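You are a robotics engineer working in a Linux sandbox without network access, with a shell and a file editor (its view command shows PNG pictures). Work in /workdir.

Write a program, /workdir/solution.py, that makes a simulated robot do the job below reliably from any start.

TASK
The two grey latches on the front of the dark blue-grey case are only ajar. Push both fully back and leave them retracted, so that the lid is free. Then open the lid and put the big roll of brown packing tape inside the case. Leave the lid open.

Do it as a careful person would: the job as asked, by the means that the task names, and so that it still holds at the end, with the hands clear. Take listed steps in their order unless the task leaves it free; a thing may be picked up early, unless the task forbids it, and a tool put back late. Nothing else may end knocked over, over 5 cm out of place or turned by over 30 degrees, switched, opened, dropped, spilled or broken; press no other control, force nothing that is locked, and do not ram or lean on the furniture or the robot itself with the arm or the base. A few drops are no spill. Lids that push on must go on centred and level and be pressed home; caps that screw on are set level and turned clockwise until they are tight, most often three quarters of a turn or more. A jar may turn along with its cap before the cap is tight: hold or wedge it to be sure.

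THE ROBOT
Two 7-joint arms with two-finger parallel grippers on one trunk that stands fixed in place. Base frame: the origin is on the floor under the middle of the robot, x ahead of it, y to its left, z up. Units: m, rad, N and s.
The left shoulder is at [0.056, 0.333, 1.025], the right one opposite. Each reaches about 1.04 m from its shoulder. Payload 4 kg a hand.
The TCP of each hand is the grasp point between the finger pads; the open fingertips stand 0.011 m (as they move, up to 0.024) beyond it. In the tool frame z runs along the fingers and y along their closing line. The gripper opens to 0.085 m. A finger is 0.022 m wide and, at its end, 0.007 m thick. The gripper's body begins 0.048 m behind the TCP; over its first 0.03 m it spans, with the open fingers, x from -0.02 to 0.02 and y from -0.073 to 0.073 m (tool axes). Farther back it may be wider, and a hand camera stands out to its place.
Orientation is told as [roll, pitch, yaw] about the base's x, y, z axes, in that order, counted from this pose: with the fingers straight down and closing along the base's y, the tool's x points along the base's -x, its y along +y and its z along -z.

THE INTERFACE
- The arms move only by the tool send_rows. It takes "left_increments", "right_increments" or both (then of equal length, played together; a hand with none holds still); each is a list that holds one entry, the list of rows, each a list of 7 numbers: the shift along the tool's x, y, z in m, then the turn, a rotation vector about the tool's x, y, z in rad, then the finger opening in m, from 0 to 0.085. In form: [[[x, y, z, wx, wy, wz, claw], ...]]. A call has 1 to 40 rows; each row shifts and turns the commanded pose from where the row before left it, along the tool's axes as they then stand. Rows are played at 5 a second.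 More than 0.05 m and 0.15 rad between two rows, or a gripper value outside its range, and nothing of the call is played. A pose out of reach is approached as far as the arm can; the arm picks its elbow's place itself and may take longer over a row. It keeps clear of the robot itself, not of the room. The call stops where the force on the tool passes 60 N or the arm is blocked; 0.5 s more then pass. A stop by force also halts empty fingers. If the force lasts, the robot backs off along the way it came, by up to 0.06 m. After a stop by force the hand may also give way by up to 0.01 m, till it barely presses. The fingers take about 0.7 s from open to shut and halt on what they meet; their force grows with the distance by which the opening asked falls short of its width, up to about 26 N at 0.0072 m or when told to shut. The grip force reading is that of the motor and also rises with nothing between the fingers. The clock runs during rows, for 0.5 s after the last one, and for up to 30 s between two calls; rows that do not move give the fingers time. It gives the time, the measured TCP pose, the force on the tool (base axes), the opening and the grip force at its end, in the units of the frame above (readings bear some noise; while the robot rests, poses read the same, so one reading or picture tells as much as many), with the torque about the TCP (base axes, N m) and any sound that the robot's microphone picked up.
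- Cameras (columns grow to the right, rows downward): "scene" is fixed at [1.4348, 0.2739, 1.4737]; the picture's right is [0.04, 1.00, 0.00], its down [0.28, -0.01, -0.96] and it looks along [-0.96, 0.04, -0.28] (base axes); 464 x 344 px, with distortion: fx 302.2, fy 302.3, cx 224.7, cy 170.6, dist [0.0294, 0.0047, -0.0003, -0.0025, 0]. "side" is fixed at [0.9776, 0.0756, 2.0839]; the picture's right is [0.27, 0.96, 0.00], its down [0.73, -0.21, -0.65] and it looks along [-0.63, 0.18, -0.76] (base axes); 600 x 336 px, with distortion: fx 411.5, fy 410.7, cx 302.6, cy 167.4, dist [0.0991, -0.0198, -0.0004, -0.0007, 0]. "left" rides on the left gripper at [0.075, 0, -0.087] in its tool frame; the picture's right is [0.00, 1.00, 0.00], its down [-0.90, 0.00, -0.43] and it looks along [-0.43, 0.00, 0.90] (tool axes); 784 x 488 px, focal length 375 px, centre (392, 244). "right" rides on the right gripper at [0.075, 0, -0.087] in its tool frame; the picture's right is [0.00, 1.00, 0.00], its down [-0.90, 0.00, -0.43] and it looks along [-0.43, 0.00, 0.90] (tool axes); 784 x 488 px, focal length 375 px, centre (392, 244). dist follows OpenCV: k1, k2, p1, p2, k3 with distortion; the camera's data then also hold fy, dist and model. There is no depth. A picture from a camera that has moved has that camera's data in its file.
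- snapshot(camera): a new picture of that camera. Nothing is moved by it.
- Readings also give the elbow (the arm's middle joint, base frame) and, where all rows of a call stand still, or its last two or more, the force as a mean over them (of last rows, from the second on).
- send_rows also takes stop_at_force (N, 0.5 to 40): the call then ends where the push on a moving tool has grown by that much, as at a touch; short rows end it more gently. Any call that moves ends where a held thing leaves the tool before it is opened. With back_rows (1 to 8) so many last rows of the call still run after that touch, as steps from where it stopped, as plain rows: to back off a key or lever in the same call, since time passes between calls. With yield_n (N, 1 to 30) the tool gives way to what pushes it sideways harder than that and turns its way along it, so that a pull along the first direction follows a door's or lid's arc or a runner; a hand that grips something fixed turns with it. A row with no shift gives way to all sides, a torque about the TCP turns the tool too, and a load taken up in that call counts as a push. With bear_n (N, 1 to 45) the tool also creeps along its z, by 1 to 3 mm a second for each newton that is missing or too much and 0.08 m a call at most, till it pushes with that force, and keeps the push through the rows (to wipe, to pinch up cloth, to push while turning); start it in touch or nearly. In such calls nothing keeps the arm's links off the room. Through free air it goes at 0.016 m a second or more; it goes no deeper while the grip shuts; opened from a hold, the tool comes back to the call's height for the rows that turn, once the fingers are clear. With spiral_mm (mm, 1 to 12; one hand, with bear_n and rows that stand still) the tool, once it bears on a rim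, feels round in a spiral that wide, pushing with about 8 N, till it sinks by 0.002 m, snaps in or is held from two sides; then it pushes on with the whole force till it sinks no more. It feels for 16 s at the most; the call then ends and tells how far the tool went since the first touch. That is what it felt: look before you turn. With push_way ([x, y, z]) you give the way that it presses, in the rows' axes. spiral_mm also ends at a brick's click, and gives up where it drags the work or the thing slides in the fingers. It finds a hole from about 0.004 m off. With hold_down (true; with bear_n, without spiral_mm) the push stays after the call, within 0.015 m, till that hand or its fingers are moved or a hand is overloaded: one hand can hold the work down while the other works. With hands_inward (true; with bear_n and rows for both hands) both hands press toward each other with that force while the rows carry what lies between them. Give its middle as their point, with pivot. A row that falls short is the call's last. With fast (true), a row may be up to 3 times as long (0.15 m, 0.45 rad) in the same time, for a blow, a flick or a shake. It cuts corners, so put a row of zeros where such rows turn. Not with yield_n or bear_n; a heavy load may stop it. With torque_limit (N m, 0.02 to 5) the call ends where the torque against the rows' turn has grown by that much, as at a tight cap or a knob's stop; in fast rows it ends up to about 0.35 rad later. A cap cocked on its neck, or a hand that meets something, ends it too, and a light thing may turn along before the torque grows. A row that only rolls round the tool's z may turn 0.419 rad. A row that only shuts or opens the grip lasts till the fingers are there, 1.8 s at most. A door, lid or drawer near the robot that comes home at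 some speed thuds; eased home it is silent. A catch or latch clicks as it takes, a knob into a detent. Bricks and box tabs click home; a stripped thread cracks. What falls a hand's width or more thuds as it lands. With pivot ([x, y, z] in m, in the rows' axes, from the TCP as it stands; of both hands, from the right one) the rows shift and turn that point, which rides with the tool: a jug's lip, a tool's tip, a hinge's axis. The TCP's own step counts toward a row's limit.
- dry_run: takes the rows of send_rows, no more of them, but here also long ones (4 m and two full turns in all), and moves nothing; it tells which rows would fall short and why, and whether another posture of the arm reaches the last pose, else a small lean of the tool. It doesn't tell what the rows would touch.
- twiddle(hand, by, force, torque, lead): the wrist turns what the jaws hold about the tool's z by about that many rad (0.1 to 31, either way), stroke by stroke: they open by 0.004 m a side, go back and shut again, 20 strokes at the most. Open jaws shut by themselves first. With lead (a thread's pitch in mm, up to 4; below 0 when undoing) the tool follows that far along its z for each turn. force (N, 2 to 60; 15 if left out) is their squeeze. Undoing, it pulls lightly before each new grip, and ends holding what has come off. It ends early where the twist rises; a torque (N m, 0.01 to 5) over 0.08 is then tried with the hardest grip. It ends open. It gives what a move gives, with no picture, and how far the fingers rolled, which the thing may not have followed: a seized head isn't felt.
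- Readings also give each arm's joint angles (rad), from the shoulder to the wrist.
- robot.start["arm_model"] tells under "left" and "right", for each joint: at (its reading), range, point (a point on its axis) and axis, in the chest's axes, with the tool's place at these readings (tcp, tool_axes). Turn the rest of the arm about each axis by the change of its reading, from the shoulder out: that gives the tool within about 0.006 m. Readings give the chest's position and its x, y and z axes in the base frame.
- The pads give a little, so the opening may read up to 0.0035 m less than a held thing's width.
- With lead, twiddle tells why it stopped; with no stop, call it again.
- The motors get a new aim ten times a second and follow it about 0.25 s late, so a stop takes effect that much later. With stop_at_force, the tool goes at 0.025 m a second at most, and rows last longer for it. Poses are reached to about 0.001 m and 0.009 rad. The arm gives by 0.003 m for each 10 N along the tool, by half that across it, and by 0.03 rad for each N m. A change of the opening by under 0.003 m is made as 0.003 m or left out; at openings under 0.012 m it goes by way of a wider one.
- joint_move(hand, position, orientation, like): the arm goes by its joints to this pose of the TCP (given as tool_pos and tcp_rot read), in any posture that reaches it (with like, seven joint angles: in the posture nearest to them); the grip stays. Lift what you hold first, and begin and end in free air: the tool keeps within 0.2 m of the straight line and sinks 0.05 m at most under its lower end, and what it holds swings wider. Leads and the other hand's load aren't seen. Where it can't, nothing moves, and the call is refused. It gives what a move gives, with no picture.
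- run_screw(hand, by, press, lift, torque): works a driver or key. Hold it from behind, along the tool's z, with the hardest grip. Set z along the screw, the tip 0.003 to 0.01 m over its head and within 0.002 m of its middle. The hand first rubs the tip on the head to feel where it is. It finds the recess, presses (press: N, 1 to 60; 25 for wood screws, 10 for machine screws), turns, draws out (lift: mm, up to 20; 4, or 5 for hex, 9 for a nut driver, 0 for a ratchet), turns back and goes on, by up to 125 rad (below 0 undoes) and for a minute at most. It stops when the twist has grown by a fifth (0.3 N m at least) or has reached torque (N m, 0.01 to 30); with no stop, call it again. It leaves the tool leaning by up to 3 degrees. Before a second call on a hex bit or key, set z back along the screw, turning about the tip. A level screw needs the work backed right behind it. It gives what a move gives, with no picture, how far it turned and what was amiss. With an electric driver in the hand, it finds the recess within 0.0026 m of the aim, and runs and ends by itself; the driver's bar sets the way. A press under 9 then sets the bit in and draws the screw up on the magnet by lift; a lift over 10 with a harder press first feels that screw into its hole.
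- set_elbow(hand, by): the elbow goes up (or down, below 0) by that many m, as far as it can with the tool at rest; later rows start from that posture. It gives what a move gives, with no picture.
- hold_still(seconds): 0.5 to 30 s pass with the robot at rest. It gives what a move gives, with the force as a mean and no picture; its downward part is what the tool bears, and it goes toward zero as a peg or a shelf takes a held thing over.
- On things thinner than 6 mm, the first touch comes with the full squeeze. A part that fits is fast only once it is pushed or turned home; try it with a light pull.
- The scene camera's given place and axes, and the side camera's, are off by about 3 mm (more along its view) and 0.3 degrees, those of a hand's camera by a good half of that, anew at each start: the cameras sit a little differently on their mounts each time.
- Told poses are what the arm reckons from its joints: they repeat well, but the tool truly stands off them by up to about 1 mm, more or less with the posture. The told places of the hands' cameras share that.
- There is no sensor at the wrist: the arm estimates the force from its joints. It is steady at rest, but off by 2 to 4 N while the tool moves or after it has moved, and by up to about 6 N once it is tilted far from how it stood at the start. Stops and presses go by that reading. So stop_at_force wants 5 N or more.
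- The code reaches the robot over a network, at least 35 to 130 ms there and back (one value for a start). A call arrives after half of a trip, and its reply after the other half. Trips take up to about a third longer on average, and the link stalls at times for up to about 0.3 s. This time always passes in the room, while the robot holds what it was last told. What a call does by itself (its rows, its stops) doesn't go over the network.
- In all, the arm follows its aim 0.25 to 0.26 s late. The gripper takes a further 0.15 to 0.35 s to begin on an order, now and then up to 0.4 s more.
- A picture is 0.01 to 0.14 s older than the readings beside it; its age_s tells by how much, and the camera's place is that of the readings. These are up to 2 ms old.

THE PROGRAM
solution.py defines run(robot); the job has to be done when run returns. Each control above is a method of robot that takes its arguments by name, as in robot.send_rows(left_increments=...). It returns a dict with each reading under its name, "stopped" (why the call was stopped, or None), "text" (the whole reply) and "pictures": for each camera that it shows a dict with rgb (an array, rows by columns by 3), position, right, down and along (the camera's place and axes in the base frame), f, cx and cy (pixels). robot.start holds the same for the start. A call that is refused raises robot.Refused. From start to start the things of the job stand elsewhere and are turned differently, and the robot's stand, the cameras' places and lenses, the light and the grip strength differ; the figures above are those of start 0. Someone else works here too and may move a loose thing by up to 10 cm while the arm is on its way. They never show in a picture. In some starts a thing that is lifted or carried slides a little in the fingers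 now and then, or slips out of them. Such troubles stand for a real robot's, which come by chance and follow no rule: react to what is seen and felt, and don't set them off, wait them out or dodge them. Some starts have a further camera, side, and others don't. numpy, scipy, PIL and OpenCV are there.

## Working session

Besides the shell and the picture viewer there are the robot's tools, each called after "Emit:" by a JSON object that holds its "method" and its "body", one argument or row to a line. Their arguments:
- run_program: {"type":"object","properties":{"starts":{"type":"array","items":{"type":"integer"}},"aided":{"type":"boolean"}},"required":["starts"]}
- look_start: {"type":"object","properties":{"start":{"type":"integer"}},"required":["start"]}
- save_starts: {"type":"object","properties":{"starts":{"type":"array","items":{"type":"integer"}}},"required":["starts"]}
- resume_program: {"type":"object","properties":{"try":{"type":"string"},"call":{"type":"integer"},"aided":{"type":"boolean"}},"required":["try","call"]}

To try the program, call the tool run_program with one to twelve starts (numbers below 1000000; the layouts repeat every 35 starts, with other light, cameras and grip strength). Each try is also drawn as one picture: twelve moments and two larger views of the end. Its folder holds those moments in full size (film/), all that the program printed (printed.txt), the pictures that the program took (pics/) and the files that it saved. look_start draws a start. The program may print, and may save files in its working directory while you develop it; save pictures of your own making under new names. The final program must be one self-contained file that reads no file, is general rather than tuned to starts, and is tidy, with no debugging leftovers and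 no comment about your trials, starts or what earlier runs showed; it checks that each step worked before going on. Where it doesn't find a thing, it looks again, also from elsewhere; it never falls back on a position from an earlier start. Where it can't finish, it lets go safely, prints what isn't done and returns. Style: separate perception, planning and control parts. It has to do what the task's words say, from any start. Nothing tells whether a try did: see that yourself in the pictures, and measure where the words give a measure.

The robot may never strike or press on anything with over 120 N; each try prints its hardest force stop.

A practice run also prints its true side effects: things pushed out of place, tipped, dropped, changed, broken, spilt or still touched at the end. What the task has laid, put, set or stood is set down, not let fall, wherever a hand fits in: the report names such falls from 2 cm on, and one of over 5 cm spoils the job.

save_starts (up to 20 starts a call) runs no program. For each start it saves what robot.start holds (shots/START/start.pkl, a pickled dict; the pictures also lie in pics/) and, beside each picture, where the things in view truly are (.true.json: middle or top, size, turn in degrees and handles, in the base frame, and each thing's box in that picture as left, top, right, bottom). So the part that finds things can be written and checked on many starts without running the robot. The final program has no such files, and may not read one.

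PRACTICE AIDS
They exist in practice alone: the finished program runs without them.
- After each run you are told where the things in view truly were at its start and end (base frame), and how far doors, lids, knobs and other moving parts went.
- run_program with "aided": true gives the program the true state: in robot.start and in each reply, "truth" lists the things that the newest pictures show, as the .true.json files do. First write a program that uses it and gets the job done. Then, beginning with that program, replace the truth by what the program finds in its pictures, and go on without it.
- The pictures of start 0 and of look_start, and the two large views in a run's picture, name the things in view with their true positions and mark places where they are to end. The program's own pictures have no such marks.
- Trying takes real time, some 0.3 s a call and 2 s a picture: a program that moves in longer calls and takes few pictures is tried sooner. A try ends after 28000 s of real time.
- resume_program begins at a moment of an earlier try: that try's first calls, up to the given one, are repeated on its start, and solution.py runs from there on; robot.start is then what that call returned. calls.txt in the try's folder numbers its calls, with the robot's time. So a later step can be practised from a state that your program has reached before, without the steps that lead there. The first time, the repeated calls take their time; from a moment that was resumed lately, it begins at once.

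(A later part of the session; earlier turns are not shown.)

View /workdir/v/a.png

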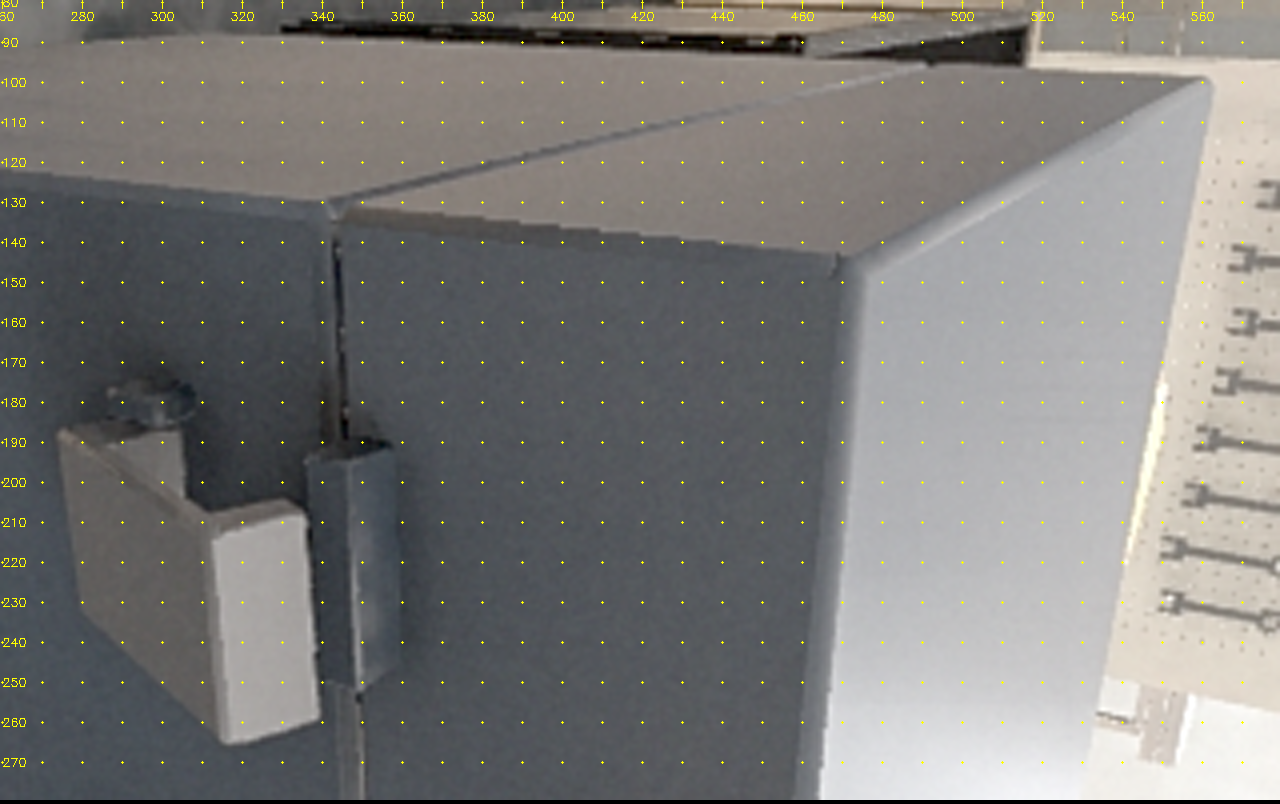

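```bash
cd /workdir && ls && wc -l src/*.py dev_lib.py dev_b.py && cat src/a_head.py src/b_cam.py
```

```text
crop.py
dev_a.py
dev_b.py
dev_c.py
dev_lib.py
e1.py
e2.py
ev.py
p1.py
pics
probe_lib.py
runs
sheet.py
shots
solution.py
src
start0
summ.py
t1.py
t2.py
t3.py
t4.py
t5.py
t6.py
t7.py
tile.py
tr.py
tri.py
v
  177 src/a_head.py
   80 src/b_cam.py
  170 src/c_case.py
   88 src/e_arm.py
  147 src/f_plan.py
  165 src/g_opts.py
   84 src/h_ctl.py
   54 dev_lib.py
   32 dev_b.py
  997 total
"""Retract both latches of the transit case, open its lid and put the roll of tape inside.

Parts: geometry, perception, planning, control, and the task that ties them together.
The case frame has its origin on the floor under the middle of the case, x along the hinge
(to the right, seen from the front), y from the front to the back and z up.
"""
import itertools
from dataclasses import dataclass, replace

import cv2
import numpy as np
from scipy import ndimage
from scipy.spatial.transform import Rotation

# ======================================================================================
# Geometry: the shapes of the things, and small helpers
# ======================================================================================

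HANDS = ("left", "right")
TABLE_Z = 0.80
CASE_HALF_X, CASE_HALF_Y, CASE_WALL = 0.175, 0.135, 0.006
RIM_Z, LID_TOP_Z, CASE_FLOOR_Z = 1.05, 1.12, 0.806
HINGE = np.array([0.0, 0.136, RIM_Z])
LID_STOP = np.radians(105)
LATCH_XS = (-0.13, 0.13)
LATCH_PIVOT = np.array([0.0, -0.136, 1.022])
LATCH_HALF_WIDTH, LATCH_LENGTH, LATCH_DEPTH = 0.014, 0.0445, 0.0145
LATCH_AJAR, LATCH_STOP = np.radians(25), np.radians(80)
KEEPER_UNDERSIDE_Z = 1.051
ROLL_OUTER, ROLL_INNER, ROLL_HEIGHT = 0.057, 0.038, 0.048

X_AXIS, Y_AXIS, Z_AXIS = np.eye(3)
TOOL_DOWN = np.diag([-1.0, 1.0, -1.0])


def unit(v):
    v = np.asarray(v, float)
    return v / np.linalg.norm(v, axis=-1, keepdims=True)


def rotation(axis, angle):
    return cv2.Rodrigues(np.asarray(axis, float) * angle)[0]


def tool_axes(z, x_hint):
    """Axes of a tool that points along z, with its x as near to x_hint as can be."""
    z = unit(z)
    x = unit(x_hint - z * np.dot(x_hint, z))
    return np.column_stack([x, np.cross(z, x), z])


def heading(angle):
    return np.array([np.cos(angle), np.sin(angle), 0.0])


def swung(points, angle, pivot):
    """Points turned by angle about a line along x through pivot."""
    return (np.asarray(points) - pivot) @ rotation(X_AXIS, angle).T + pivot


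@dataclass(frozen=True)
class Pose:
    p: np.ndarray
    R: np.ndarray

    def shifted(self, by):
        return Pose(self.p + by, self.R)

    def backed(self, by):
        return Pose(self.p - by * self.R[:, 2], self.R)

    def with_lid(self, angle):
        """This pose (case frame) carried along by the lid as it opens by angle."""
        return Pose(swung(self.p, -angle, HINGE), rotation(X_AXIS, -angle) @ self.R)


@dataclass(frozen=True)
class Case:
    x: float
    y: float
    yaw: float
    dz: float = 0.0
    lid: float = 0.0

    @property
    def R(self):
        return rotation(Z_AXIS, self.yaw)

    @property
    def origin(self):
        return np.array([self.x, self.y, self.dz])

    def to_base(self, points):
        return np.asarray(points) @ self.R.T + self.origin

    def to_local(self, points):
        return (np.asarray(points) - self.origin) @ self.R

    def place(self, pose):
        return Pose(self.to_base(pose.p), self.R @ pose.R)


@dataclass(frozen=True)
class Box:
    """A box in the case frame, perhaps swung about a line along x."""
    low: tuple
    high: tuple
    angle: float = 0.0
    pivot: tuple = (0.0, 0.0, 0.0)

    def own(self, points):
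        return swung(points, -self.angle, self.pivot) if self.angle else np.asarray(points)

    def distance(self, points):
        middle, half = np.add(self.low, self.high) / 2, np.subtract(self.high, self.low) / 2
        d = np.abs(self.own(points) - middle) - half
        return np.linalg.norm(np.maximum(d, 0), axis=-1) + np.minimum(d.max(-1), 0)

    def blocks(self, eye, points, shrink=0.0025):
        """Whether the box stands between the eye and each point."""
        start = self.own(eye)
        step = self.own(points) - start + 1e-9
        shrink = np.minimum(shrink, 0.15 * np.subtract(self.high, self.low))
        t0, t1 = (self.low + shrink - start) / step, (self.high - shrink - start) / step
        enter, leave = np.minimum(t0, t1).max(-1), np.maximum(t0, t1).min(-1)
        return (enter < leave) & (enter < 1) & (leave > 0)

    def edges(self, spacing, bevel=0.001):
        """Points along the twelve edges, and the edge's direction at each."""
        low, high = np.add(self.low, bevel), np.subtract(self.high, bevel)
        points, directions = [], []
        for axis in range(3):
            others = [a for a in range(3) if a != axis]
            count = int((high[axis] - low[axis]) / spacing)
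            for ends in itertools.product((low, high), repeat=2):
                run = np.zeros((count, 3))
                run[:, axis] = np.linspace(low[axis], high[axis], 2 * count + 1)[1::2]
                run[:, others] = ends[0][others[0]], ends[1][others[1]]
                points.append(run)
                directions.append(np.tile(np.eye(3)[axis], (count, 1)))
        return swung(np.vstack(points), self.angle, self.pivot), swung(np.vstack(directions), self.angle, 0.0)


def body_box(top=RIM_Z):
    return Box((-CASE_HALF_X, -CASE_HALF_Y, TABLE_Z), (CASE_HALF_X, CASE_HALF_Y, top))


def lid_box(angle):
    return Box((-CASE_HALF_X, -CASE_HALF_Y, RIM_Z), (CASE_HALF_X, CASE_HALF_Y, LID_TOP_Z), -angle, HINGE)


def case_boxes(lid):
    return [body_box(), lid_box(lid)] if lid else [body_box(LID_TOP_Z)]


def wall_boxes():
    x, y, t = CASE_HALF_X, CASE_HALF_Y, CASE_WALL
    spans = [(-x, -y, t - x, y), (x - t, -y, x, y), (-x, -y, x, t - y), (-x, y - t, x, y)]
    return [Box((x0, y0, TABLE_Z), (x1, y1, RIM_Z)) for x0, y0, x1, y1 in spans]


def latch_boxes(x, angle):
    """The plate and the hook of the latch at x."""
    def part(out_from, up_from):
        low = LATCH_PIVOT + [x - LATCH_HALF_WIDTH, -LATCH_DEPTH, up_from]
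        return Box(low, LATCH_PIVOT + [x + LATCH_HALF_WIDTH, -out_from, LATCH_LENGTH], angle, LATCH_PIVOT)
    return [part(0.0105, -0.003), part(0.0015, LATCH_LENGTH - 0.006)]


def latch_tip(x, angle):
    """The middle of the free edge of a latch's hook."""
    return swung(LATCH_PIVOT + [x, -0.0015, LATCH_LENGTH], angle, LATCH_PIVOT)


class Unfinished(Exception):
    """A step could not be done."""


# ======================================================================================
# Perception
# ======================================================================================

class Mount:
    """How a camera truly sits, against its told place: a shift and a turn in its own axes."""

    def __init__(self, on_hand):
        self.spread = np.array([0.0025, 0.0025, 0.004, 0.0045, 0.0045, 0.0045]) * (0.55 if on_hand else 1.0)
        self.error = np.zeros(6)


class View:
    """One picture together with the geometry of its camera."""

    def __init__(self, picture, mount):
        self.rgb, self.mount = np.asarray(picture["rgb"]), mount
        self.told_position = np.asarray(picture["position"], float)
        self.told_axes = np.array([picture["right"], picture["down"], picture["along"]], float)
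        self.focal = np.array([picture["f"], picture.get("fy", picture["f"])], float)
        self.centre = np.array([picture["cx"], picture["cy"]], float) - 0.5
        self.dist = np.asarray(picture.get("dist", np.zeros(5)), float)
        self.size = np.array(self.rgb.shape[1::-1])
        self.hidden = np.zeros(self.rgb.shape[:2], bool)
        smooth = cv2.GaussianBlur(self.rgb.astype(np.float32), (0, 0), 0.8)
        self.log = np.log(smooth + 12.0)

    @property
    def position(self):
        return self.told_position + self.mount.error[:3] @ self.told_axes

    @property
    def axes(self):
        return rotation(self.mount.error[3:], -1.0) @ self.told_axes

    def project(self, points):
        """Pixels of base-frame points, and whether each is in sight."""
        local = (points - self.position) @ self.axes.T
        depth = np.maximum(local[..., 2], 1e-3)
        x, y = local[..., 0] / depth, local[..., 1] / depth
        k1, k2, p1, p2, k3 = self.dist
        r2 = x * x + y * y
        ahead = (local[..., 2] > 0.03) & (r2 < 2.0)
        r2 = np.minimum(r2, 2.0)
        radial = 1 + r2 * (k1 + r2 * (k2 + r2 * k3))
        u = x * radial + 2 * p1 * x * y + p2 * (r2 + 2 * x * x)
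        v = y * radial + 2 * p2 * x * y + p1 * (r2 + 2 * y * y)
        pixels = np.stack([u, v], -1) * self.focal + self.centre
        inside = ahead & np.all((pixels > 2) & (pixels < self.size - 3), -1)
        col, row = self.index(pixels)
        return pixels, inside & ~self.hidden[row, col]

    def index(self, pixels):
        whole = np.clip(np.rint(pixels), 0, self.size - 1).astype(np.intp)
        return whole[..., 0], whole[..., 1]

    def sample(self, image, pixels):
        """Bilinear values of an image with channels at the given pixels."""
        where = [pixels[..., 1], pixels[..., 0]]
        return np.stack([ndimage.map_coordinates(image[..., c], where, order=1, mode="nearest")
                         for c in range(image.shape[2])], -1)

    def rays(self, pixels):
        matrix = np.array([[self.focal[0], 0, self.centre[0]], [0, self.focal[1], self.centre[1]], [0, 0, 1]])
        flat = cv2.undistortPoints(np.asarray(pixels, float).reshape(-1, 1, 2), matrix, self.dist)[:, 0]
        return unit(np.column_stack([flat, np.ones(len(flat))]) @ self.axes)

    def on_plane(self, pixels, z):
        rays = self.rays(pixels)
        return self.position + rays * (z - self.position[2]) / rays[:, 2:]


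    def hide(self, centres, radii):
        """Mark what these balls cover."""
        cols, rows = np.meshgrid(np.arange(1.5, self.size[0], 4), np.arange(1.5, self.size[1], 4))
        offsets = centres - self.position
        along = self.rays(np.column_stack([cols.ravel(), rows.ravel()])) @ offsets.T
        covered = ((along > 0) & ((offsets ** 2).sum(1) - along ** 2 < radii ** 2)).any(1).reshape(cols.shape)
        self.hidden |= cv2.resize(covered.astype(np.uint8), tuple(self.size.tolist()), interpolation=cv2.INTER_NEAREST) > 0
```

```bash
cd /workdir && cat src/c_case.py src/e_arm.py
```

```text
def visible_edges(view, case, boxes, spacing):
    """The points on the edges of these boxes of the case that the view shows, and the edges' directions."""
    points, directions = map(np.vstack, zip(*(box.edges(spacing) for box in boxes)))
    eye = case.to_local(view.position)
    seen = view.project(case.to_base(points))[1]
    for box in case_boxes(case.lid) + boxes:
        seen &= ~box.blocks(eye, points)
    return case.to_base(points[seen]), directions[seen] @ case.R.T


def case_outline(view, case):
    return visible_edges(view, case, case_boxes(case.lid), 0.01)


def edge_profiles(view, points, directions, offsets):
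    """Strength of the colour step across an edge at these pixel offsets from each of its points."""
    pixels = view.project(points)[0]
    along = unit(view.project(points + 0.002 * directions)[0] - pixels + 1e-9)
    across = along[:, ::-1] * [1, -1]
    spots = (pixels[:, None, None] + offsets[..., None, None] * across[:, None, None]
             + np.array([-3.0, -1.0, 1.0, 3.0])[:, None] * along[:, None, None])
    half = 0.75 * across[:, None, None]
    step = (view.sample(view.log, spots + half) - view.sample(view.log, spots - half)).mean(2)
    return np.sqrt((step ** 2).mean(-1)), across


def edge_support(view, points, directions, slack=0.0):
    """How many of the points lie on an edge of the picture, or within slack (m) of one."""
    if not len(points):
        return 0.0
    span = np.maximum(1.5, slack * view.focal[0] / np.linalg.norm(points - view.position, axis=1))
    strength = edge_profiles(view, points, directions, span[:, None] * np.linspace(-1, 1, 9))[0]
    return float(np.clip((strength.max(1) - 0.02) / 0.05, 0, 1).sum())


def match_edges(view, points, directions, reach):
    """For each point, the clearest edge of the picture within reach (m) of it.

    Gives the gap to that edge (m), how the gap shrinks as the point moves (camera axes),
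    the size of a pixel at the point, and the trust in the match."""
    local = (points - view.position) @ view.axes.T
    pixel = local[:, 2] / view.focal[0]
    shares = np.linspace(-1, 1, 41)
    span = np.clip(reach / pixel, 2.5, 30)
    strength, across = edge_profiles(view, points, directions, span[:, None] * shares)
    best = (strength * np.exp(-0.7 * shares ** 2)).argmax(1)
    trust = np.clip((strength[np.arange(len(best)), best] - 0.015) / 0.06, 0, 1) * (np.abs(shares[best]) < 1)
    slope = np.column_stack([across, -(across * local[:, :2]).sum(1) / local[:, 2]])
    return shares[best] * span * pixel, slope, pixel, trust


def fit_edges(views, place, outline, reaches, calibrate=False):
    """Move a thing on the table till its outline lies on the pictures' edges, searching ever nearer.

    With calibrate, the mounts of the cameras are corrected along with it."""
    mounts = list(dict.fromkeys(view.mount for view in views)) if calibrate else []
    prior = np.concatenate([[0.02, 0.02, 0.1]] + [mount.spread for mount in mounts]) ** -2.0
    for reach in reaches:
        matches = []
        for view in views:
            points, directions = outline(view, place)
            if len(points) < 8:
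                continue
            gap, slope, pixel, trust = match_edges(view, points, directions, reach)
            pull = slope @ view.axes
            by_mount = -np.column_stack([slope, np.cross((points - view.position) @ view.axes.T, slope)])
            J = np.column_stack([pull[:, :2], np.cross(points - place.origin, pull)[:, 2]]
                                + [by_mount * (mount is view.mount) for mount in mounts])
            matches.append((J, gap, np.hypot(0.4 * pixel, 0.0006), trust))
        if not matches:
            break
        J, gap, noise, trust = map(np.concatenate, zip(*matches))
        known = np.concatenate([np.zeros(3)] + [mount.error for mount in mounts])
        step = np.zeros(len(prior))
        for tolerance in np.geomspace(reach, reach / 5, 8):
            weight = trust / (8 * noise ** 2) / (1 + ((gap - J @ step) / np.maximum(tolerance, noise)) ** 2) ** 2
            step = np.linalg.solve((J.T * weight) @ J + np.diag(prior), (J.T * weight) @ gap - prior * known)
        place = replace(place, x=place.x + step[0], y=place.y + step[1], yaw=place.yaw + step[2])
        for mount, change in zip(mounts, step[3:].reshape(-1, 6)):
            mount.error += change
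    return place


def blemish_map(view):
    """Per pixel, from 0 to 1: how unlike the plain, cool grey of the case the picture is."""
    soft = cv2.GaussianBlur(view.log, (0, 0), 1.0)
    slope = np.sqrt((cv2.Sobel(soft, cv2.CV_32F, 1, 0) ** 2 + cv2.Sobel(soft, cv2.CV_32F, 0, 1) ** 2).mean(2)) / 8
    warmth = soft[..., 0] - soft[..., 2]
    return np.maximum(np.clip((slope - 0.008) / 0.02, 0, 1), np.clip((warmth - 0.08) / 0.1, 0, 1))


def oriented_edge_maps(view, bins=12):
    """For each direction of a line: from 0 to 1, how clearly such a line passes near each pixel."""
    gx, gy = (cv2.Sobel(view.log, cv2.CV_32F, *order) / 8 for order in ((1, 0), (0, 1)))
    maps = []
    for angle in np.arange(bins) * np.pi / bins:
        across = np.sqrt(((gy * np.cos(angle) - gx * np.sin(angle)) ** 2).mean(2))
        along = np.sqrt(((gx * np.cos(angle) + gy * np.sin(angle)) ** 2).mean(2))
        clear = np.clip((across - 2.0 * along - 0.01) / 0.05, 0, 1).astype(np.float32)
        maps.append(cv2.dilate(cv2.GaussianBlur(clear, (0, 0), 0.8), np.ones((5, 5), np.uint8)))
    return np.array(maps)


def search_case(views, count=8):
    """The likeliest places of the shut case on the table, from a search over all within reach."""
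    grid = np.stack(np.meshgrid(np.arange(-0.5, 1.3, 0.02), np.arange(-1.4, 1.4, 0.02), [0.0]), -1).reshape(-1, 3)
    grid = grid[(np.hypot(grid[:, 0], grid[:, 1]) > 0.35) & (np.hypot(grid[:, 0], grid[:, 1]) < 1.4)]
    blemishes = [blemish_map(view) for view in views]
    disc = np.array([r * heading(a) + LID_TOP_Z * Z_AXIS for r in (0.04, 0.1) for a in np.arange(10) * np.pi / 5])
    bad, seen = np.zeros(len(grid)), np.zeros(len(grid))
    for view, blemish in zip(views, blemishes):
        pixels, ok = view.project(grid[:, None] + disc)
        bad += (blemish[view.index(pixels)[::-1]] * ok).sum(1)
        seen += ok.sum(1)
    grid = grid[(seen >= 8) & (bad < 0.3 * seen)]
    if not len(grid):
        return []

    box = body_box(LID_TOP_Z)
    points, directions = box.edges(0.04)
    top = np.array([[x, y, LID_TOP_Z] for x in np.linspace(-0.145, 0.145, 7) for y in np.linspace(-0.105, 0.105, 5)])
    middle, half = np.add(box.low, box.high) / 2, np.subtract(box.high, box.low) / 2
    outward = np.sign(points - middle) * (directions == 0)
    yaws = np.radians(np.arange(0, 180, 4))
    score = np.zeros((len(yaws), len(grid)))
    for view, blemish in zip(views, blemishes):
        maps = oriented_edge_maps(view)
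        for i, yaw in enumerate(yaws):
            R = rotation(Z_AXIS, yaw)
            world = grid[:, None] + points @ R.T
            pixels, ok = view.project(world)
            eye = (view.position - grid) @ R - middle
            ok &= (eye[:, None] * outward > half).any(-1)
            run = view.project(world + 0.01 * directions @ R.T)[0] - pixels
            which = np.rint(np.arctan2(run[..., 1], run[..., 0]) * len(maps) / np.pi).astype(int) % len(maps)
            score[i] += ((maps[(which, *view.index(pixels)[::-1])] - 0.25) * ok).sum(1)
            pixels, ok = view.project(grid[:, None] + top @ R.T)
            score[i] += ((0.2 - blemish[view.index(pixels)[::-1]]) * ok).sum(1)
    found = []
    for _ in range(count):
        i, j = np.unravel_index(score.argmax(), score.shape)
        found.append(Case(grid[j, 0], grid[j, 1], yaws[i]))
        score[np.ix_(np.abs(np.sin(yaws - yaws[i])) < 0.2, np.linalg.norm(grid - grid[j], axis=1) < 0.05)] = -1e9
    return found


def case_evidence(views, case):
    """How well the pictures bear out a case at this place: clear edges around plain faces."""
    faces = [[x, y, LID_TOP_Z] for x in np.linspace(-0.155, 0.155, 10) for y in np.linspace(-0.115, 0.115, 8)]
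    for z in np.linspace(0.85, 0.98, 4):
        faces += [[x, s * CASE_HALF_Y, z] for x in np.linspace(-0.15, 0.15, 6) for s in (-1, 1)]
        faces += [[s * CASE_HALF_X, y, z] for y in np.linspace(-0.11, 0.11, 5) for s in (-1, 1)]
    faces = np.array(faces)
    total, count = 0.0, 0
    for view in views:
        points, directions = visible_edges(view, case, case_boxes(0), 0.015)
        pixels, ok = view.project(case.to_base(faces))
        ok &= ~body_box(LID_TOP_Z).blocks(case.to_local(view.position), faces)
        total += edge_support(view, points, directions, 0.002) - blemish_map(view)[view.index(pixels[ok])[::-1]].sum()
        count += len(points)
    return total / (count + 30)


def find_case(views):
    """The shut case (its front and back not yet told apart) and how sure that is, or None."""
    fits = [fit_edges(views, guess, case_outline, (0.02, 0.01, 0.005, 0.003)) for guess in search_case(views)]
    rated = [(case_evidence(views, case), case) for case in fits]
    return max(rated, key=lambda entry: entry[0], default=(0.0, None))


# ======================================================================================
# Planning
# ======================================================================================

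FINGER_HALF_WIDTH = 0.011
OPEN, OPEN_TIP, SHUT_TIP = 0.085, 0.011, 0.0235
CAMERA_IN_TOOL = np.array([0.075, 0.0, -0.087])
CAMERA_AXES_IN_TOOL = np.array([[0.0, -0.902, -0.431], [1.0, 0.0, 0.0], [0.0, -0.431, 0.902]])

# Balls (x, y, z, radius in the tool frame) that cover the hand behind its fingers, and the wrist.
HAND_BALLS = np.array(
    [[0, y, -0.072, 0.024] for y in (-0.05, -0.025, 0, 0.025, 0.05)]
    + [[0, 0, z, 0.043] for z in (-0.105, -0.135)]
    + [[0, 0, z, 0.048] for z in (-0.17, -0.21, -0.25)]
    + [[0.075, 0, -0.1, 0.033], [0.055, -0.025, -0.165, 0.025], [0.055, 0.025, -0.165, 0.025]])
# Balls along the arm: from joint, to joint, share of the way, radius.
LINK_BALLS = ([(1, 3, t, 0.055) for t in np.linspace(0.2, 0.85, 5)] + [(3, 5, 0.0, 0.07)]
              + [(3, 5, t, 0.05) for t in np.linspace(0.2, 0.8, 4)] + [(3, 5, 1.0, 0.062)])


class Arm:
    """Kinematics of one arm. Every method takes whole batches of postures."""

    def __init__(self, start, hand):
        model, chest = start["arm_model"][hand], np.asarray(start["chest position"], float)
        self.hand = hand
        self.rest = np.asarray(model["at"], float)
        self.low, self.high = np.asarray(model["range"], float).T
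        self.points = np.asarray(model["point"], float) + chest
        self.axes = unit(model["axis"])
        self.tcp = np.asarray(model["tcp"], float) + chest
        self.tool = Rotation.from_matrix(np.asarray(model["tool_axes"], float).T).as_matrix()
        self.cross = np.array([np.cross(np.eye(3), axis) for axis in self.axes])
        self.shoulder = np.array([*self.points[0, :2], self.points[1, 2]])

    def forward(self, q):
        """TCP, tool axes, and the places and axes of the joints."""
        turn = np.asarray(q) - self.rest
        R, shift = np.broadcast_to(np.eye(3), turn.shape[:-1] + (3, 3)), 0.0
        points, axes = [], []
        for i, cross in enumerate(self.cross):
            points.append(R @ self.points[i] + shift)
            axes.append(R @ self.axes[i])
            angle = turn[..., i, None, None]
            R = R @ (np.eye(3) + np.sin(angle) * cross + (1 - np.cos(angle)) * (cross @ cross))
            shift = points[-1] - R @ self.points[i]
        return R @ self.tcp + shift, R @ self.tool, np.stack(points, -2), np.stack(axes, -2)

    def pose(self, q):
        return Pose(*self.forward(q)[:2])

    def solve(self, q, p, R, steps, settle=0.0):
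        """Follow the shortest way in the joints to the poses (p, R), as the robot does.

        With settle, the spare freedom is used to draw the joints off their ends.
        Gives the postures and what is left of the error (m)."""
        for step in range(steps + 1):
            tcp, axes_now, points, axes = self.forward(q)
            turn = Rotation.from_matrix(R @ axes_now.swapaxes(-1, -2)).as_rotvec()
            error = np.concatenate([p - tcp, 0.25 * turn], -1)
            if step == steps:
                return q, np.linalg.norm(error, axis=-1)
            J = np.concatenate([np.cross(axes, tcp[:, None] - points), 0.25 * axes], -1).swapaxes(-1, -2)
            drift = -(settle if step < steps - 5 else 0.0) * ((2 * q - self.low - self.high) / (self.high - self.low)) ** 3
            wanted = error - (J @ drift[..., None])[..., 0]
            dq = drift + (J.swapaxes(-1, -2) @ np.linalg.solve(J @ J.swapaxes(-1, -2) + 2e-4 * np.eye(6), wanted[..., None]))[..., 0]
            q = np.clip(q + dq * np.minimum(1, 0.5 / (np.abs(dq).max(-1, keepdims=True) + 1e-9)), self.low, self.high)

    def room(self, q):
        """How far the nearest joint is from its end (rad); a stretched elbow counts as at its end."""
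        room = np.minimum(q - self.low, self.high - q)
        room[..., 3] = np.minimum(q[..., 3] - 0.25, self.high[3] - q[..., 3] + 0.1)
        return room.min(-1)

    def balls(self, q, tool_balls):
        """Centres and radii of balls that cover the arm's links, followed by those that ride on the tool."""
        tcp, R, points, _ = self.forward(q)
        links = np.stack([points[..., a, :] * (1 - t) + points[..., b, :] * t for a, b, t, _ in LINK_BALLS], -2)
        riding = tcp[..., None, :] + tool_balls[:, :3] @ R.swapaxes(-1, -2)
        return np.concatenate([links, riding], -2), np.r_[[ball[3] for ball in LINK_BALLS], tool_balls[:, 3]]

    def capsules(self, q):
        """The arm in one posture as an obstacle to the other: (from, to, radius)."""
        tcp, R, points, _ = self.forward(q)
        return [(self.shoulder * [1, 1, 0], self.shoulder, 0.06), (points[1], points[3], 0.065),
                (points[3], points[5], 0.065), (points[5], tcp - 0.03 * R[:, 2], 0.09)]
```

```bash
cd /workdir && cat src/f_plan.py src/g_opts.py
```

```text
def finger_balls(opening):
    return np.array([[0, s * (opening / 2 + out), z, r] for s in (-1, 1)
                     for out, z, r in ((0.003, 0.012, 0.013), (0.008, -0.012, 0.016), (0.018, -0.038, 0.018))])


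def segment_distance(points, a, b):
    along = np.clip((points - a) @ (b - a) / ((b - a) @ (b - a) + 1e-12), 0, 1)
    return np.linalg.norm(points - a - along[..., None] * (b - a), axis=-1)


FITTINGS = Box((-0.15, -0.185, 1.0), (0.15, -CASE_HALF_Y, 1.065))
MAST = [(np.array([-0.08, 0, 0.7]), np.array([-0.08, 0, 1.5]), 0.04),
        (np.array([-0.08, 0, 1.55]), np.array([-0.08, 0, 1.55]), 0.13)]
CLUTTER_TOP_Z = 0.97
REAR_LIMIT_X = -0.4


@dataclass(frozen=True)
class Scene:
    """What an arm has to keep clear of at one point of a route."""
    case: Case
    boxes: list
    fingers: float = None            # their opening, or None where they are meant to touch the case
    hand_floor: float = CLUTTER_TOP_Z

    def clearance(self, arm, q, other_arm):
        tool_balls = HAND_BALLS if self.fingers is None else np.vstack([HAND_BALLS, finger_balls(self.fingers)])
        centres, radii = arm.balls(q, tool_balls)
        links = len(LINK_BALLS)
        floor = np.where(np.arange(len(radii)) < links, CLUTTER_TOP_Z - 0.04, self.hand_floor)
        gaps = [centres[..., 2] - floor, centres[..., 0] - REAR_LIMIT_X]
        if self.case:
            local = self.case.to_local(centres)
            gaps += [box.distance(local) for box in self.boxes]
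        gaps += [segment_distance(centres, a, b) - r - 0.02 for a, b, r in MAST + other_arm]
        gap = (np.min(gaps, 0) - radii).min(-1)
        column = segment_distance(centres[..., links - 2:, :], arm.shoulder * [1, 1, 0], arm.shoulder) - 0.075
        upper_arm = np.linalg.norm(centres[..., links:, None, :] - centres[..., None, :4, :], axis=-1).min(-1) - 0.065
        return np.minimum(gap, np.minimum((column - radii[links - 2:]).min(-1), (upper_arm - radii[links:]).min(-1)))


def free_air(case, opening=OPEN, hand_floor=CLUTTER_TOP_Z):
    return Scene(case, case_boxes(case.lid) + [FITTINGS] if case else [], opening, hand_floor)


@dataclass(frozen=True)
class Option:
    """One way to do a step: named waypoints in the base frame, and how little it is liked."""
    cost: float
    way: list                        # of (name, Pose)
    detail: object = None

    def part(self, *names):
        return [pose for name, pose in self.way if name in names]


@dataclass(frozen=True)
class Route:
    hand: str
    option: Option
    start: np.ndarray                # the posture at the first waypoint
    cost: float


def seed_postures(arm, p, R):
    """Elbow-up postures with the wrist in the right direction, one for each of some turns of the wrist."""
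    wrist = p - 0.31 * R[:, :, 2] - arm.shoulder
    base = np.arctan2(wrist[:, 1], wrist[:, 0]) * arm.axes[0, 2]
    seeds = []
    for q5, q6, q7 in ((0, 1, -1.5), (0, 1, 1.5), (0, -1, -1.5), (0, -1, 1.5)):
        seeds.append(np.column_stack([base, np.tile([0.5, 0, 1.4, q5, q6, q7], (len(p), 1))]))
    return seeds


def rank_routes(arm, q_now, other_arm, options, scenes, least_gap=0.008):
    """Play every option through on the arm's model, from several postures; the feasible ones, best first.

    All options have the same number of waypoints, and scenes holds one scene for each."""
    if not options:
        return []
    P = np.array([[pose.p for _, pose in option.way] for option in options])
    Rs = np.array([[pose.R for _, pose in option.way] for option in options])
    reach = np.linalg.norm(P - 0.31 * Rs[..., 2] - arm.shoulder, axis=-1)
    within = np.flatnonzero((reach.max(1) < 0.728) & (reach.min(1) > 0.25))
    if not len(within):
        return []
    seeds = seed_postures(arm, P[within, 0], Rs[within, 0]) + [np.tile(q_now, (len(within), 1))]
    which = np.tile(within, len(seeds))
    q, error = arm.solve(np.vstack(seeds), P[which, 0], Rs[which, 0], steps=25, settle=0.3)
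    start, room, gap, jump = q, np.full(len(q), np.inf), np.full(len(q), np.inf), np.zeros(len(q))
    for k, scene in enumerate(scenes):
        before = max(k - 1, 0)
        turns = Rotation.from_matrix(Rs[:, before].swapaxes(1, 2) @ Rs[:, k]).as_rotvec()
        shifts = P[:, k] - P[:, before]
        count = int(np.ceil(max(np.linalg.norm(shifts[which], axis=1).max() / 0.04,
                                np.linalg.norm(turns[which], axis=1).max() / 0.25, 1)))
        for share in np.arange(1, count + 1) / count:
            if k:
                aim = Rs[which, before] @ Rotation.from_rotvec(turns[which] * share).as_matrix()
                reached, error = arm.solve(q, P[which, before] + shifts[which] * share, aim, steps=3)
                jump, q = np.abs(reached - q).max(1), reached
            room = np.minimum(room, arm.room(q))
            gap = np.minimum(gap, scene.clearance(arm, q, other_arm))
            good = (error < 0.002) & (jump < 0.6) & (room > 0.12) & (gap > least_gap)
            which, q, start, room, gap = which[good], q[good], start[good], room[good], gap[good]
            if not len(which):
                return []
    costs = (np.array([option.cost for option in options])[which] + 0.12 * np.abs(start - q_now).max(1)
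             + 4 * np.maximum(0.5 - room, 0) + 40 * np.maximum(least_gap + 0.025 - gap, 0))
    return [Route(arm.hand, options[which[i]], start[i], costs[i]) for i in np.argsort(costs)]


def joint_line(q0, q1, count):
    return np.moveaxis(np.linspace(q0, q1, count), 0, -2)


def plan_transit(arm, q0, q1, scene, other_arm, rng):
    """Postures to pass from q0 to q1 in straight, clear moves of the joints, or None."""
    ends = scene.clearance(arm, np.array([q0, q1]), other_arm)
    share = np.linspace(0, 1, 30)

    def clear(a, b, gap_a, gap_b):
        needed = np.minimum(0.04, np.minimum(gap_a + 0.1 * share, gap_b + 0.1 * (1 - share)) - 0.004)
        return (scene.clearance(arm, joint_line(a, b, len(share)), other_arm) > needed).all(-1)

    corners = [q0, q1] if clear(q0, q1, *ends) else None
    for spread in (0.25, 0.5, 0.9):
        if corners:
            break
        vias = q0 + (q1 - q0) * rng.uniform(0.1, 0.9, (200, 1)) + rng.normal(0, spread, (200, 7))
        vias = np.clip(vias, arm.low + 0.3, arm.high - 0.3)
        vias = vias[scene.clearance(arm, vias, other_arm) > 0.05]
        vias = vias[clear(q0, vias, ends[0], 1.0) & clear(vias, q1, 1.0, ends[1])]
        if len(vias):
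            corners = [q0, vias[(np.linalg.norm(vias - q0, axis=1) + np.linalg.norm(vias - q1, axis=1)).argmin()], q1]
    return corners and [q for a, b in zip(corners, corners[1:]) for q in short_hops(arm, a, b)]


def short_hops(arm, q0, q1):
    """Split a move of the joints till the tool keeps near a straight line in each part."""
    path = arm.forward(joint_line(q0, q1, 20))[0]
    if segment_distance(path, path[0], path[-1]).max() < 0.15 and path[:, 2].min() > path[[0, -1], 2].min() - 0.035:
        return [q1]
    middle = (q0 + q1) / 2
    return short_hops(arm, q0, middle) + short_hops(arm, middle, q1)


def camera_pose(eye, target, spin):
    """The tool pose that puts its camera at eye with the target above the fingers in the picture."""
    z = unit(target - eye)
    upright = tool_axes(z, np.cross(z, Z_AXIS + 1e-3))
    camera = upright @ rotation(Z_AXIS, spin) @ rotation(X_AXIS, -0.2)
    R = Rotation.from_matrix(camera @ CAMERA_AXES_IN_TOOL.T).as_matrix()
    return Pose(eye - R @ CAMERA_IN_TOOL, R)


def look_options(target, distance, bearings, elevations, rng, count=120):
    """Views of the target from within these ranges of bearing and elevation, their middles preferred."""
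    options = []
    for a, b, spin in rng.uniform(-1, 1, (count, 3)):
        bearing, elevation = np.interp(a, (-1, 1), bearings), np.interp(b, (-1, 1), elevations)
        eye = target + distance * (np.cos(elevation) * heading(bearing) + np.sin(elevation) * Z_AXIS)
        cost = 0.4 * (a * a + b * b) + 0.8 * np.sin(spin * np.pi) ** 2
        options.append(Option(cost, [("look", camera_pose(eye, target, spin * np.pi))]))
    return options


def park_options(arm):
    side = np.sign(arm.shoulder[1])
    return [Option(0.02 * abs(bearing - 100), [("park", Pose(spot, rotation(Z_AXIS, yaw) @ TOOL_DOWN))])
            for bearing in (70, 100, 130) for yaw in np.radians(np.arange(0, 360, 45))
            for spot in [arm.shoulder + 0.3 * heading(side * np.radians(bearing)) + 0.2 * Z_AXIS]]


def near_side(case):
    """-1 or 1: at which end of the case's x the robot stands."""
    return 1.0 if case.to_local(np.zeros(3))[0] > 0 else -1.0


def latch_options(case, x):
    """The shut fingers lie slantwise on the hook of the latch and carry it round to its stop."""
    options = []
    for slope, skew, flip in itertools.product(np.radians([30, 40]), np.radians(np.arange(-60, 61, 15)), (-1, 1)):
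        under = np.array([0, -np.sin(slope), -np.cos(slope)])
        inward = np.array([0, np.cos(slope), -np.sin(slope)])
        z = np.cos(skew) * inward + np.sin(skew) * X_AXIS
        R = tool_axes(z, flip * np.cross(under, z))
        lead = FINGER_HALF_WIDTH * np.sin(skew)
        offset = -0.009 * under + (0.009 - abs(lead)) * inward + lead * X_AXIS - SHUT_TIP * z
        arc = [Pose(latch_tip(x, angle) + offset, R) for angle in np.linspace(LATCH_AJAR, LATCH_STOP + 0.18, 12)]
        clear = arc[0].shifted([0, -0.05, 0.05])
        way = ([("ready", clear), ("above", arc[0].shifted([0, -0.003, 0.015]))] + [("push", pose) for pose in arc]
               + [("leave", arc[-1].shifted([0, -0.005, 0.04])), ("leave", clear)])
        options.append(Option(0.4 * abs(skew) + slope, [(name, case.place(pose)) for name, pose in way]))
    return options, [Scene(case, case_boxes(0))] * len(options[0].way)


def jaw_axes(swing, slope, pitch, flip):
    """Axes of jaws that close along the lid's normal: swung round it, sloped about the hinge and pitched."""
    level = np.array([[flip, 0, 0], [0, 0, 1], [0, -flip, 0]])
    return rotation(X_AXIS, -slope) @ rotation(Z_AXIS, -swing) @ rotation(X_AXIS, -pitch) @ level


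LID_ANGLES = np.radians([4, 9, 15, 22, 29, 36, 43, 50, 54, 59, 63, 67, 71, 76, 81, 86, 92, 99, 105])


def under_keeper(corner, R):
    """The open tool (case frame) with the leading corner of its lower pad at this point."""
    lead = FINGER_HALF_WIDTH * R[:, 0] * np.sign(R[1, 0])
    return Pose(corner - lead + OPEN / 2 * R[:, 1] * np.sign(R[2, 1]) - OPEN_TIP * R[:, 2], R)


def lid_options(case, rng, count=400):
    """The lower of the open fingers lifts the lid by a latch's keeper, while the upper one reaches over its top.

    Near its balance, where it is light, the fingers slide farther on and along to the nearer corner.
    The lid lies loosely between them all the way, and they ease it over to its stop."""
    away = -near_side(case)
    options = []
    for _ in range(count):
        far, early, flip = rng.random() < 0.45, rng.random() < 0.4, rng.choice((-1, 1))
        keeper_x = away * LATCH_XS[far]
        last_x = keeper_x if far and rng.random() < 0.4 else -away * (CASE_HALF_X - 0.024)
        first, entering = rng.uniform((42, 10), (55, 45)) if far else rng.uniform((48, 30), (84, 84))
        last = rng.uniform(5, 45) if last_x == keeper_x else rng.uniform(40, 100)
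        entry, moved, turned = np.radians((54, 67, 80) if early else (76, 86, 99))
        knots = (0, entry / 2, entry, moved if far else entry + 0.01, turned, LID_STOP)
        swings = np.radians([first, first + (entering - first) * rng.random(), entering, entering, (entering + 3 * last) / 4, last])
        pitches = np.radians(np.r_[0, 0, 0, 0, rng.choice((0, 0, -8, -15), 2)])
        corner = np.array([keeper_x + away * np.interp(swings[:3].max(), (1.0, 1.4), (0.006, 0.0)),
                           -CASE_HALF_Y - 0.001, KEEPER_UNDERSIDE_Z])

        def axes(angle, slope=0.0):
            return jaw_axes(away * np.interp(angle, knots, swings), slope, np.interp(angle, knots, pitches), flip)

        def riding(angle):
            slope = np.interp(angle, (entry - 0.4, entry - 0.07), np.radians([12, 16 if early else 12]))
            inset = np.interp(angle, (0.1, entry - 0.07, entry), (0, 0.003, 0.013 if early else 0.003))
            return under_keeper(corner + [0, inset, -0.2 * inset], axes(angle, slope)).with_lid(angle)

        def caging(angle):
            x = np.interp(angle, (entry + 0.05, moved + 0.07), (keeper_x if far else last_x, last_x))
            height = (RIM_Z + LID_TOP_Z) / 2 - 0.03 * np.sin(np.interp(angle, knots, pitches))
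            return Pose([x, 0.02 - CASE_HALF_Y, height] - OPEN_TIP * axes(angle)[:, 2], axes(angle)).with_lid(angle)

        hook = riding(0.0).shifted([0, 0, -0.0065])
        way = ([("ready", hook.backed(0.04).shifted([0, -0.035, 0.004])), ("near", hook.shifted([-away * 0.005, -0.02, 0.002])),
                ("hook", hook)] + [("swing", riding(angle) if angle <= entry else caging(angle)) for angle in LID_ANGLES]
               + [("leave", caging(LID_STOP).backed(0.085))])
        cost = (0.6 * far + 0.3 * early + 1.5 * max(swings[:3].max() - 1.2, 0)
                + 0.4 * np.abs(np.diff(swings)).sum() + np.abs(pitches).max())
        options.append(Option(cost, [(name, case.place(pose)) for name, pose in way], (far, early)))
    return options, [Scene(case, case_boxes(angle)) for angle in (0, 0, 0, *LID_ANGLES, LID_STOP)]


GRIP_DEPTH, GRIP_TIP, GRIP_OPENING = 0.04, 0.022, 0.052


def roll_grip(bearing, tilt, flip):
    """The tool as it pinches the roll's wall, told from the middle of the roll.

    It points down, tilted about its closing line toward the bearing."""
    outward = heading(bearing + np.pi / 2) * flip[0]
    z = np.sin(tilt) * heading(bearing) - np.cos(tilt) * Z_AXIS
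    depth = GRIP_DEPTH * np.cos(tilt) ** 1.2
    tips = (outward * (ROLL_OUTER + ROLL_INNER) / 2 + heading(bearing) * depth * np.tan(tilt) / 2
            + Z_AXIS * (ROLL_HEIGHT / 2 - depth + FINGER_HALF_WIDTH * np.sin(tilt)))
    return Pose(tips - GRIP_TIP * z, tool_axes(z, flip[1] * np.cross(outward, z)))


def bearing_of(point, seen_from):
    return np.arctan2(point[1] - seen_from[1], point[0] - seen_from[0])


def carry_options(case, roll, shoulder, spots, rng, count=400):
    """Pinch the roll by its wall, carry it over the table and the rim, and set it down flat on one of the spots."""
    start = np.array([*roll, TABLE_Z + ROLL_HEIGHT / 2])
    options = []
    for spot in spots[rng.integers(len(spots), size=count)]:
        end = spot + ROLL_HEIGHT / 2 * Z_AXIS
        inside = body_box().distance(case.to_local(end)) < 0
        tilt = np.radians(rng.choice((0, 0, 8, 16, 24) if inside else np.arange(0, 60, 8)))
        lean = np.radians(rng.choice((0, 15, 30))) * inside
        aside, turn = rng.normal(0, (0.5 if tilt else 2.0, 0.4))
        grip = roll_grip(bearing_of(start, shoulder) + aside, tilt, rng.choice((-1, 1), 2))
        turn += (bearing_of(end, shoulder) - bearing_of(start, shoulder) + np.pi) % (2 * np.pi) - np.pi

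        def held(middle, turned=0.0, leaned=0.0):
            R = rotation(heading(bearing_of(middle, shoulder) - np.pi / 2), leaned) @ rotation(Z_AXIS, turned * turn)
            return Pose(middle + R @ grip.p, R @ grip.R)

        top = RIM_Z + 0.03 + ROLL_HEIGHT / 2 + ROLL_OUTER * np.sin(lean) if inside else start[2] + 0.06
        x, y, _ = case.to_local(start)
        out = case.to_base([x, min(y, -0.27), start[2] + 0.06])
        before = case.to_base([(x + case.to_local(end)[0]) / 2, -0.27, top]) if inside else out
        lowering = [held(np.array([*end[:2], z]), 1, share * lean)
                    for z, share in ((top, 1), ((top + end[2]) / 2, 0.3), (end[2] + 0.04, 0))]
        way = [("ready", held(start).backed(0.13)), ("near", held(start).backed(0.045)), ("grasp", held(start)),
               ("lift", held(start + 0.025 * Z_AXIS)), ("carry", held(out)), ("carry", held(before, 0.5 * inside, lean)),
               ("over", lowering[0]), ("lower", lowering[1]), ("lower", lowering[2]), ("set", held(end, 1)),
               ("leave", held(end, 1).backed(0.05)), ("leave", lowering[1].shifted(0.03 * Z_AXIS)),
               ("leave", lowering[0].shifted(0.03 * Z_AXIS))]
        camera_beyond = grip.R[:, 0] @ case.R[:, 0] * -near_side(case)
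        cost = 2.0 * tilt + 0.8 * lean + 0.1 * abs(turn) + 0.25 * max(camera_beyond, 0)
        options.append(Option(cost, way))
    boxes = wall_boxes() + [lid_box(case.lid), FITTINGS]
    return options, [Scene(case, boxes, GRIP_OPENING, TABLE_Z - 0.03)] * len(options[0].way)


def spots_inside(case):
    return case.to_base([[x, y, CASE_FLOOR_Z] for x in np.linspace(-0.085, 0.085, 7) for y in np.linspace(-0.045, 0.045, 5)])
```

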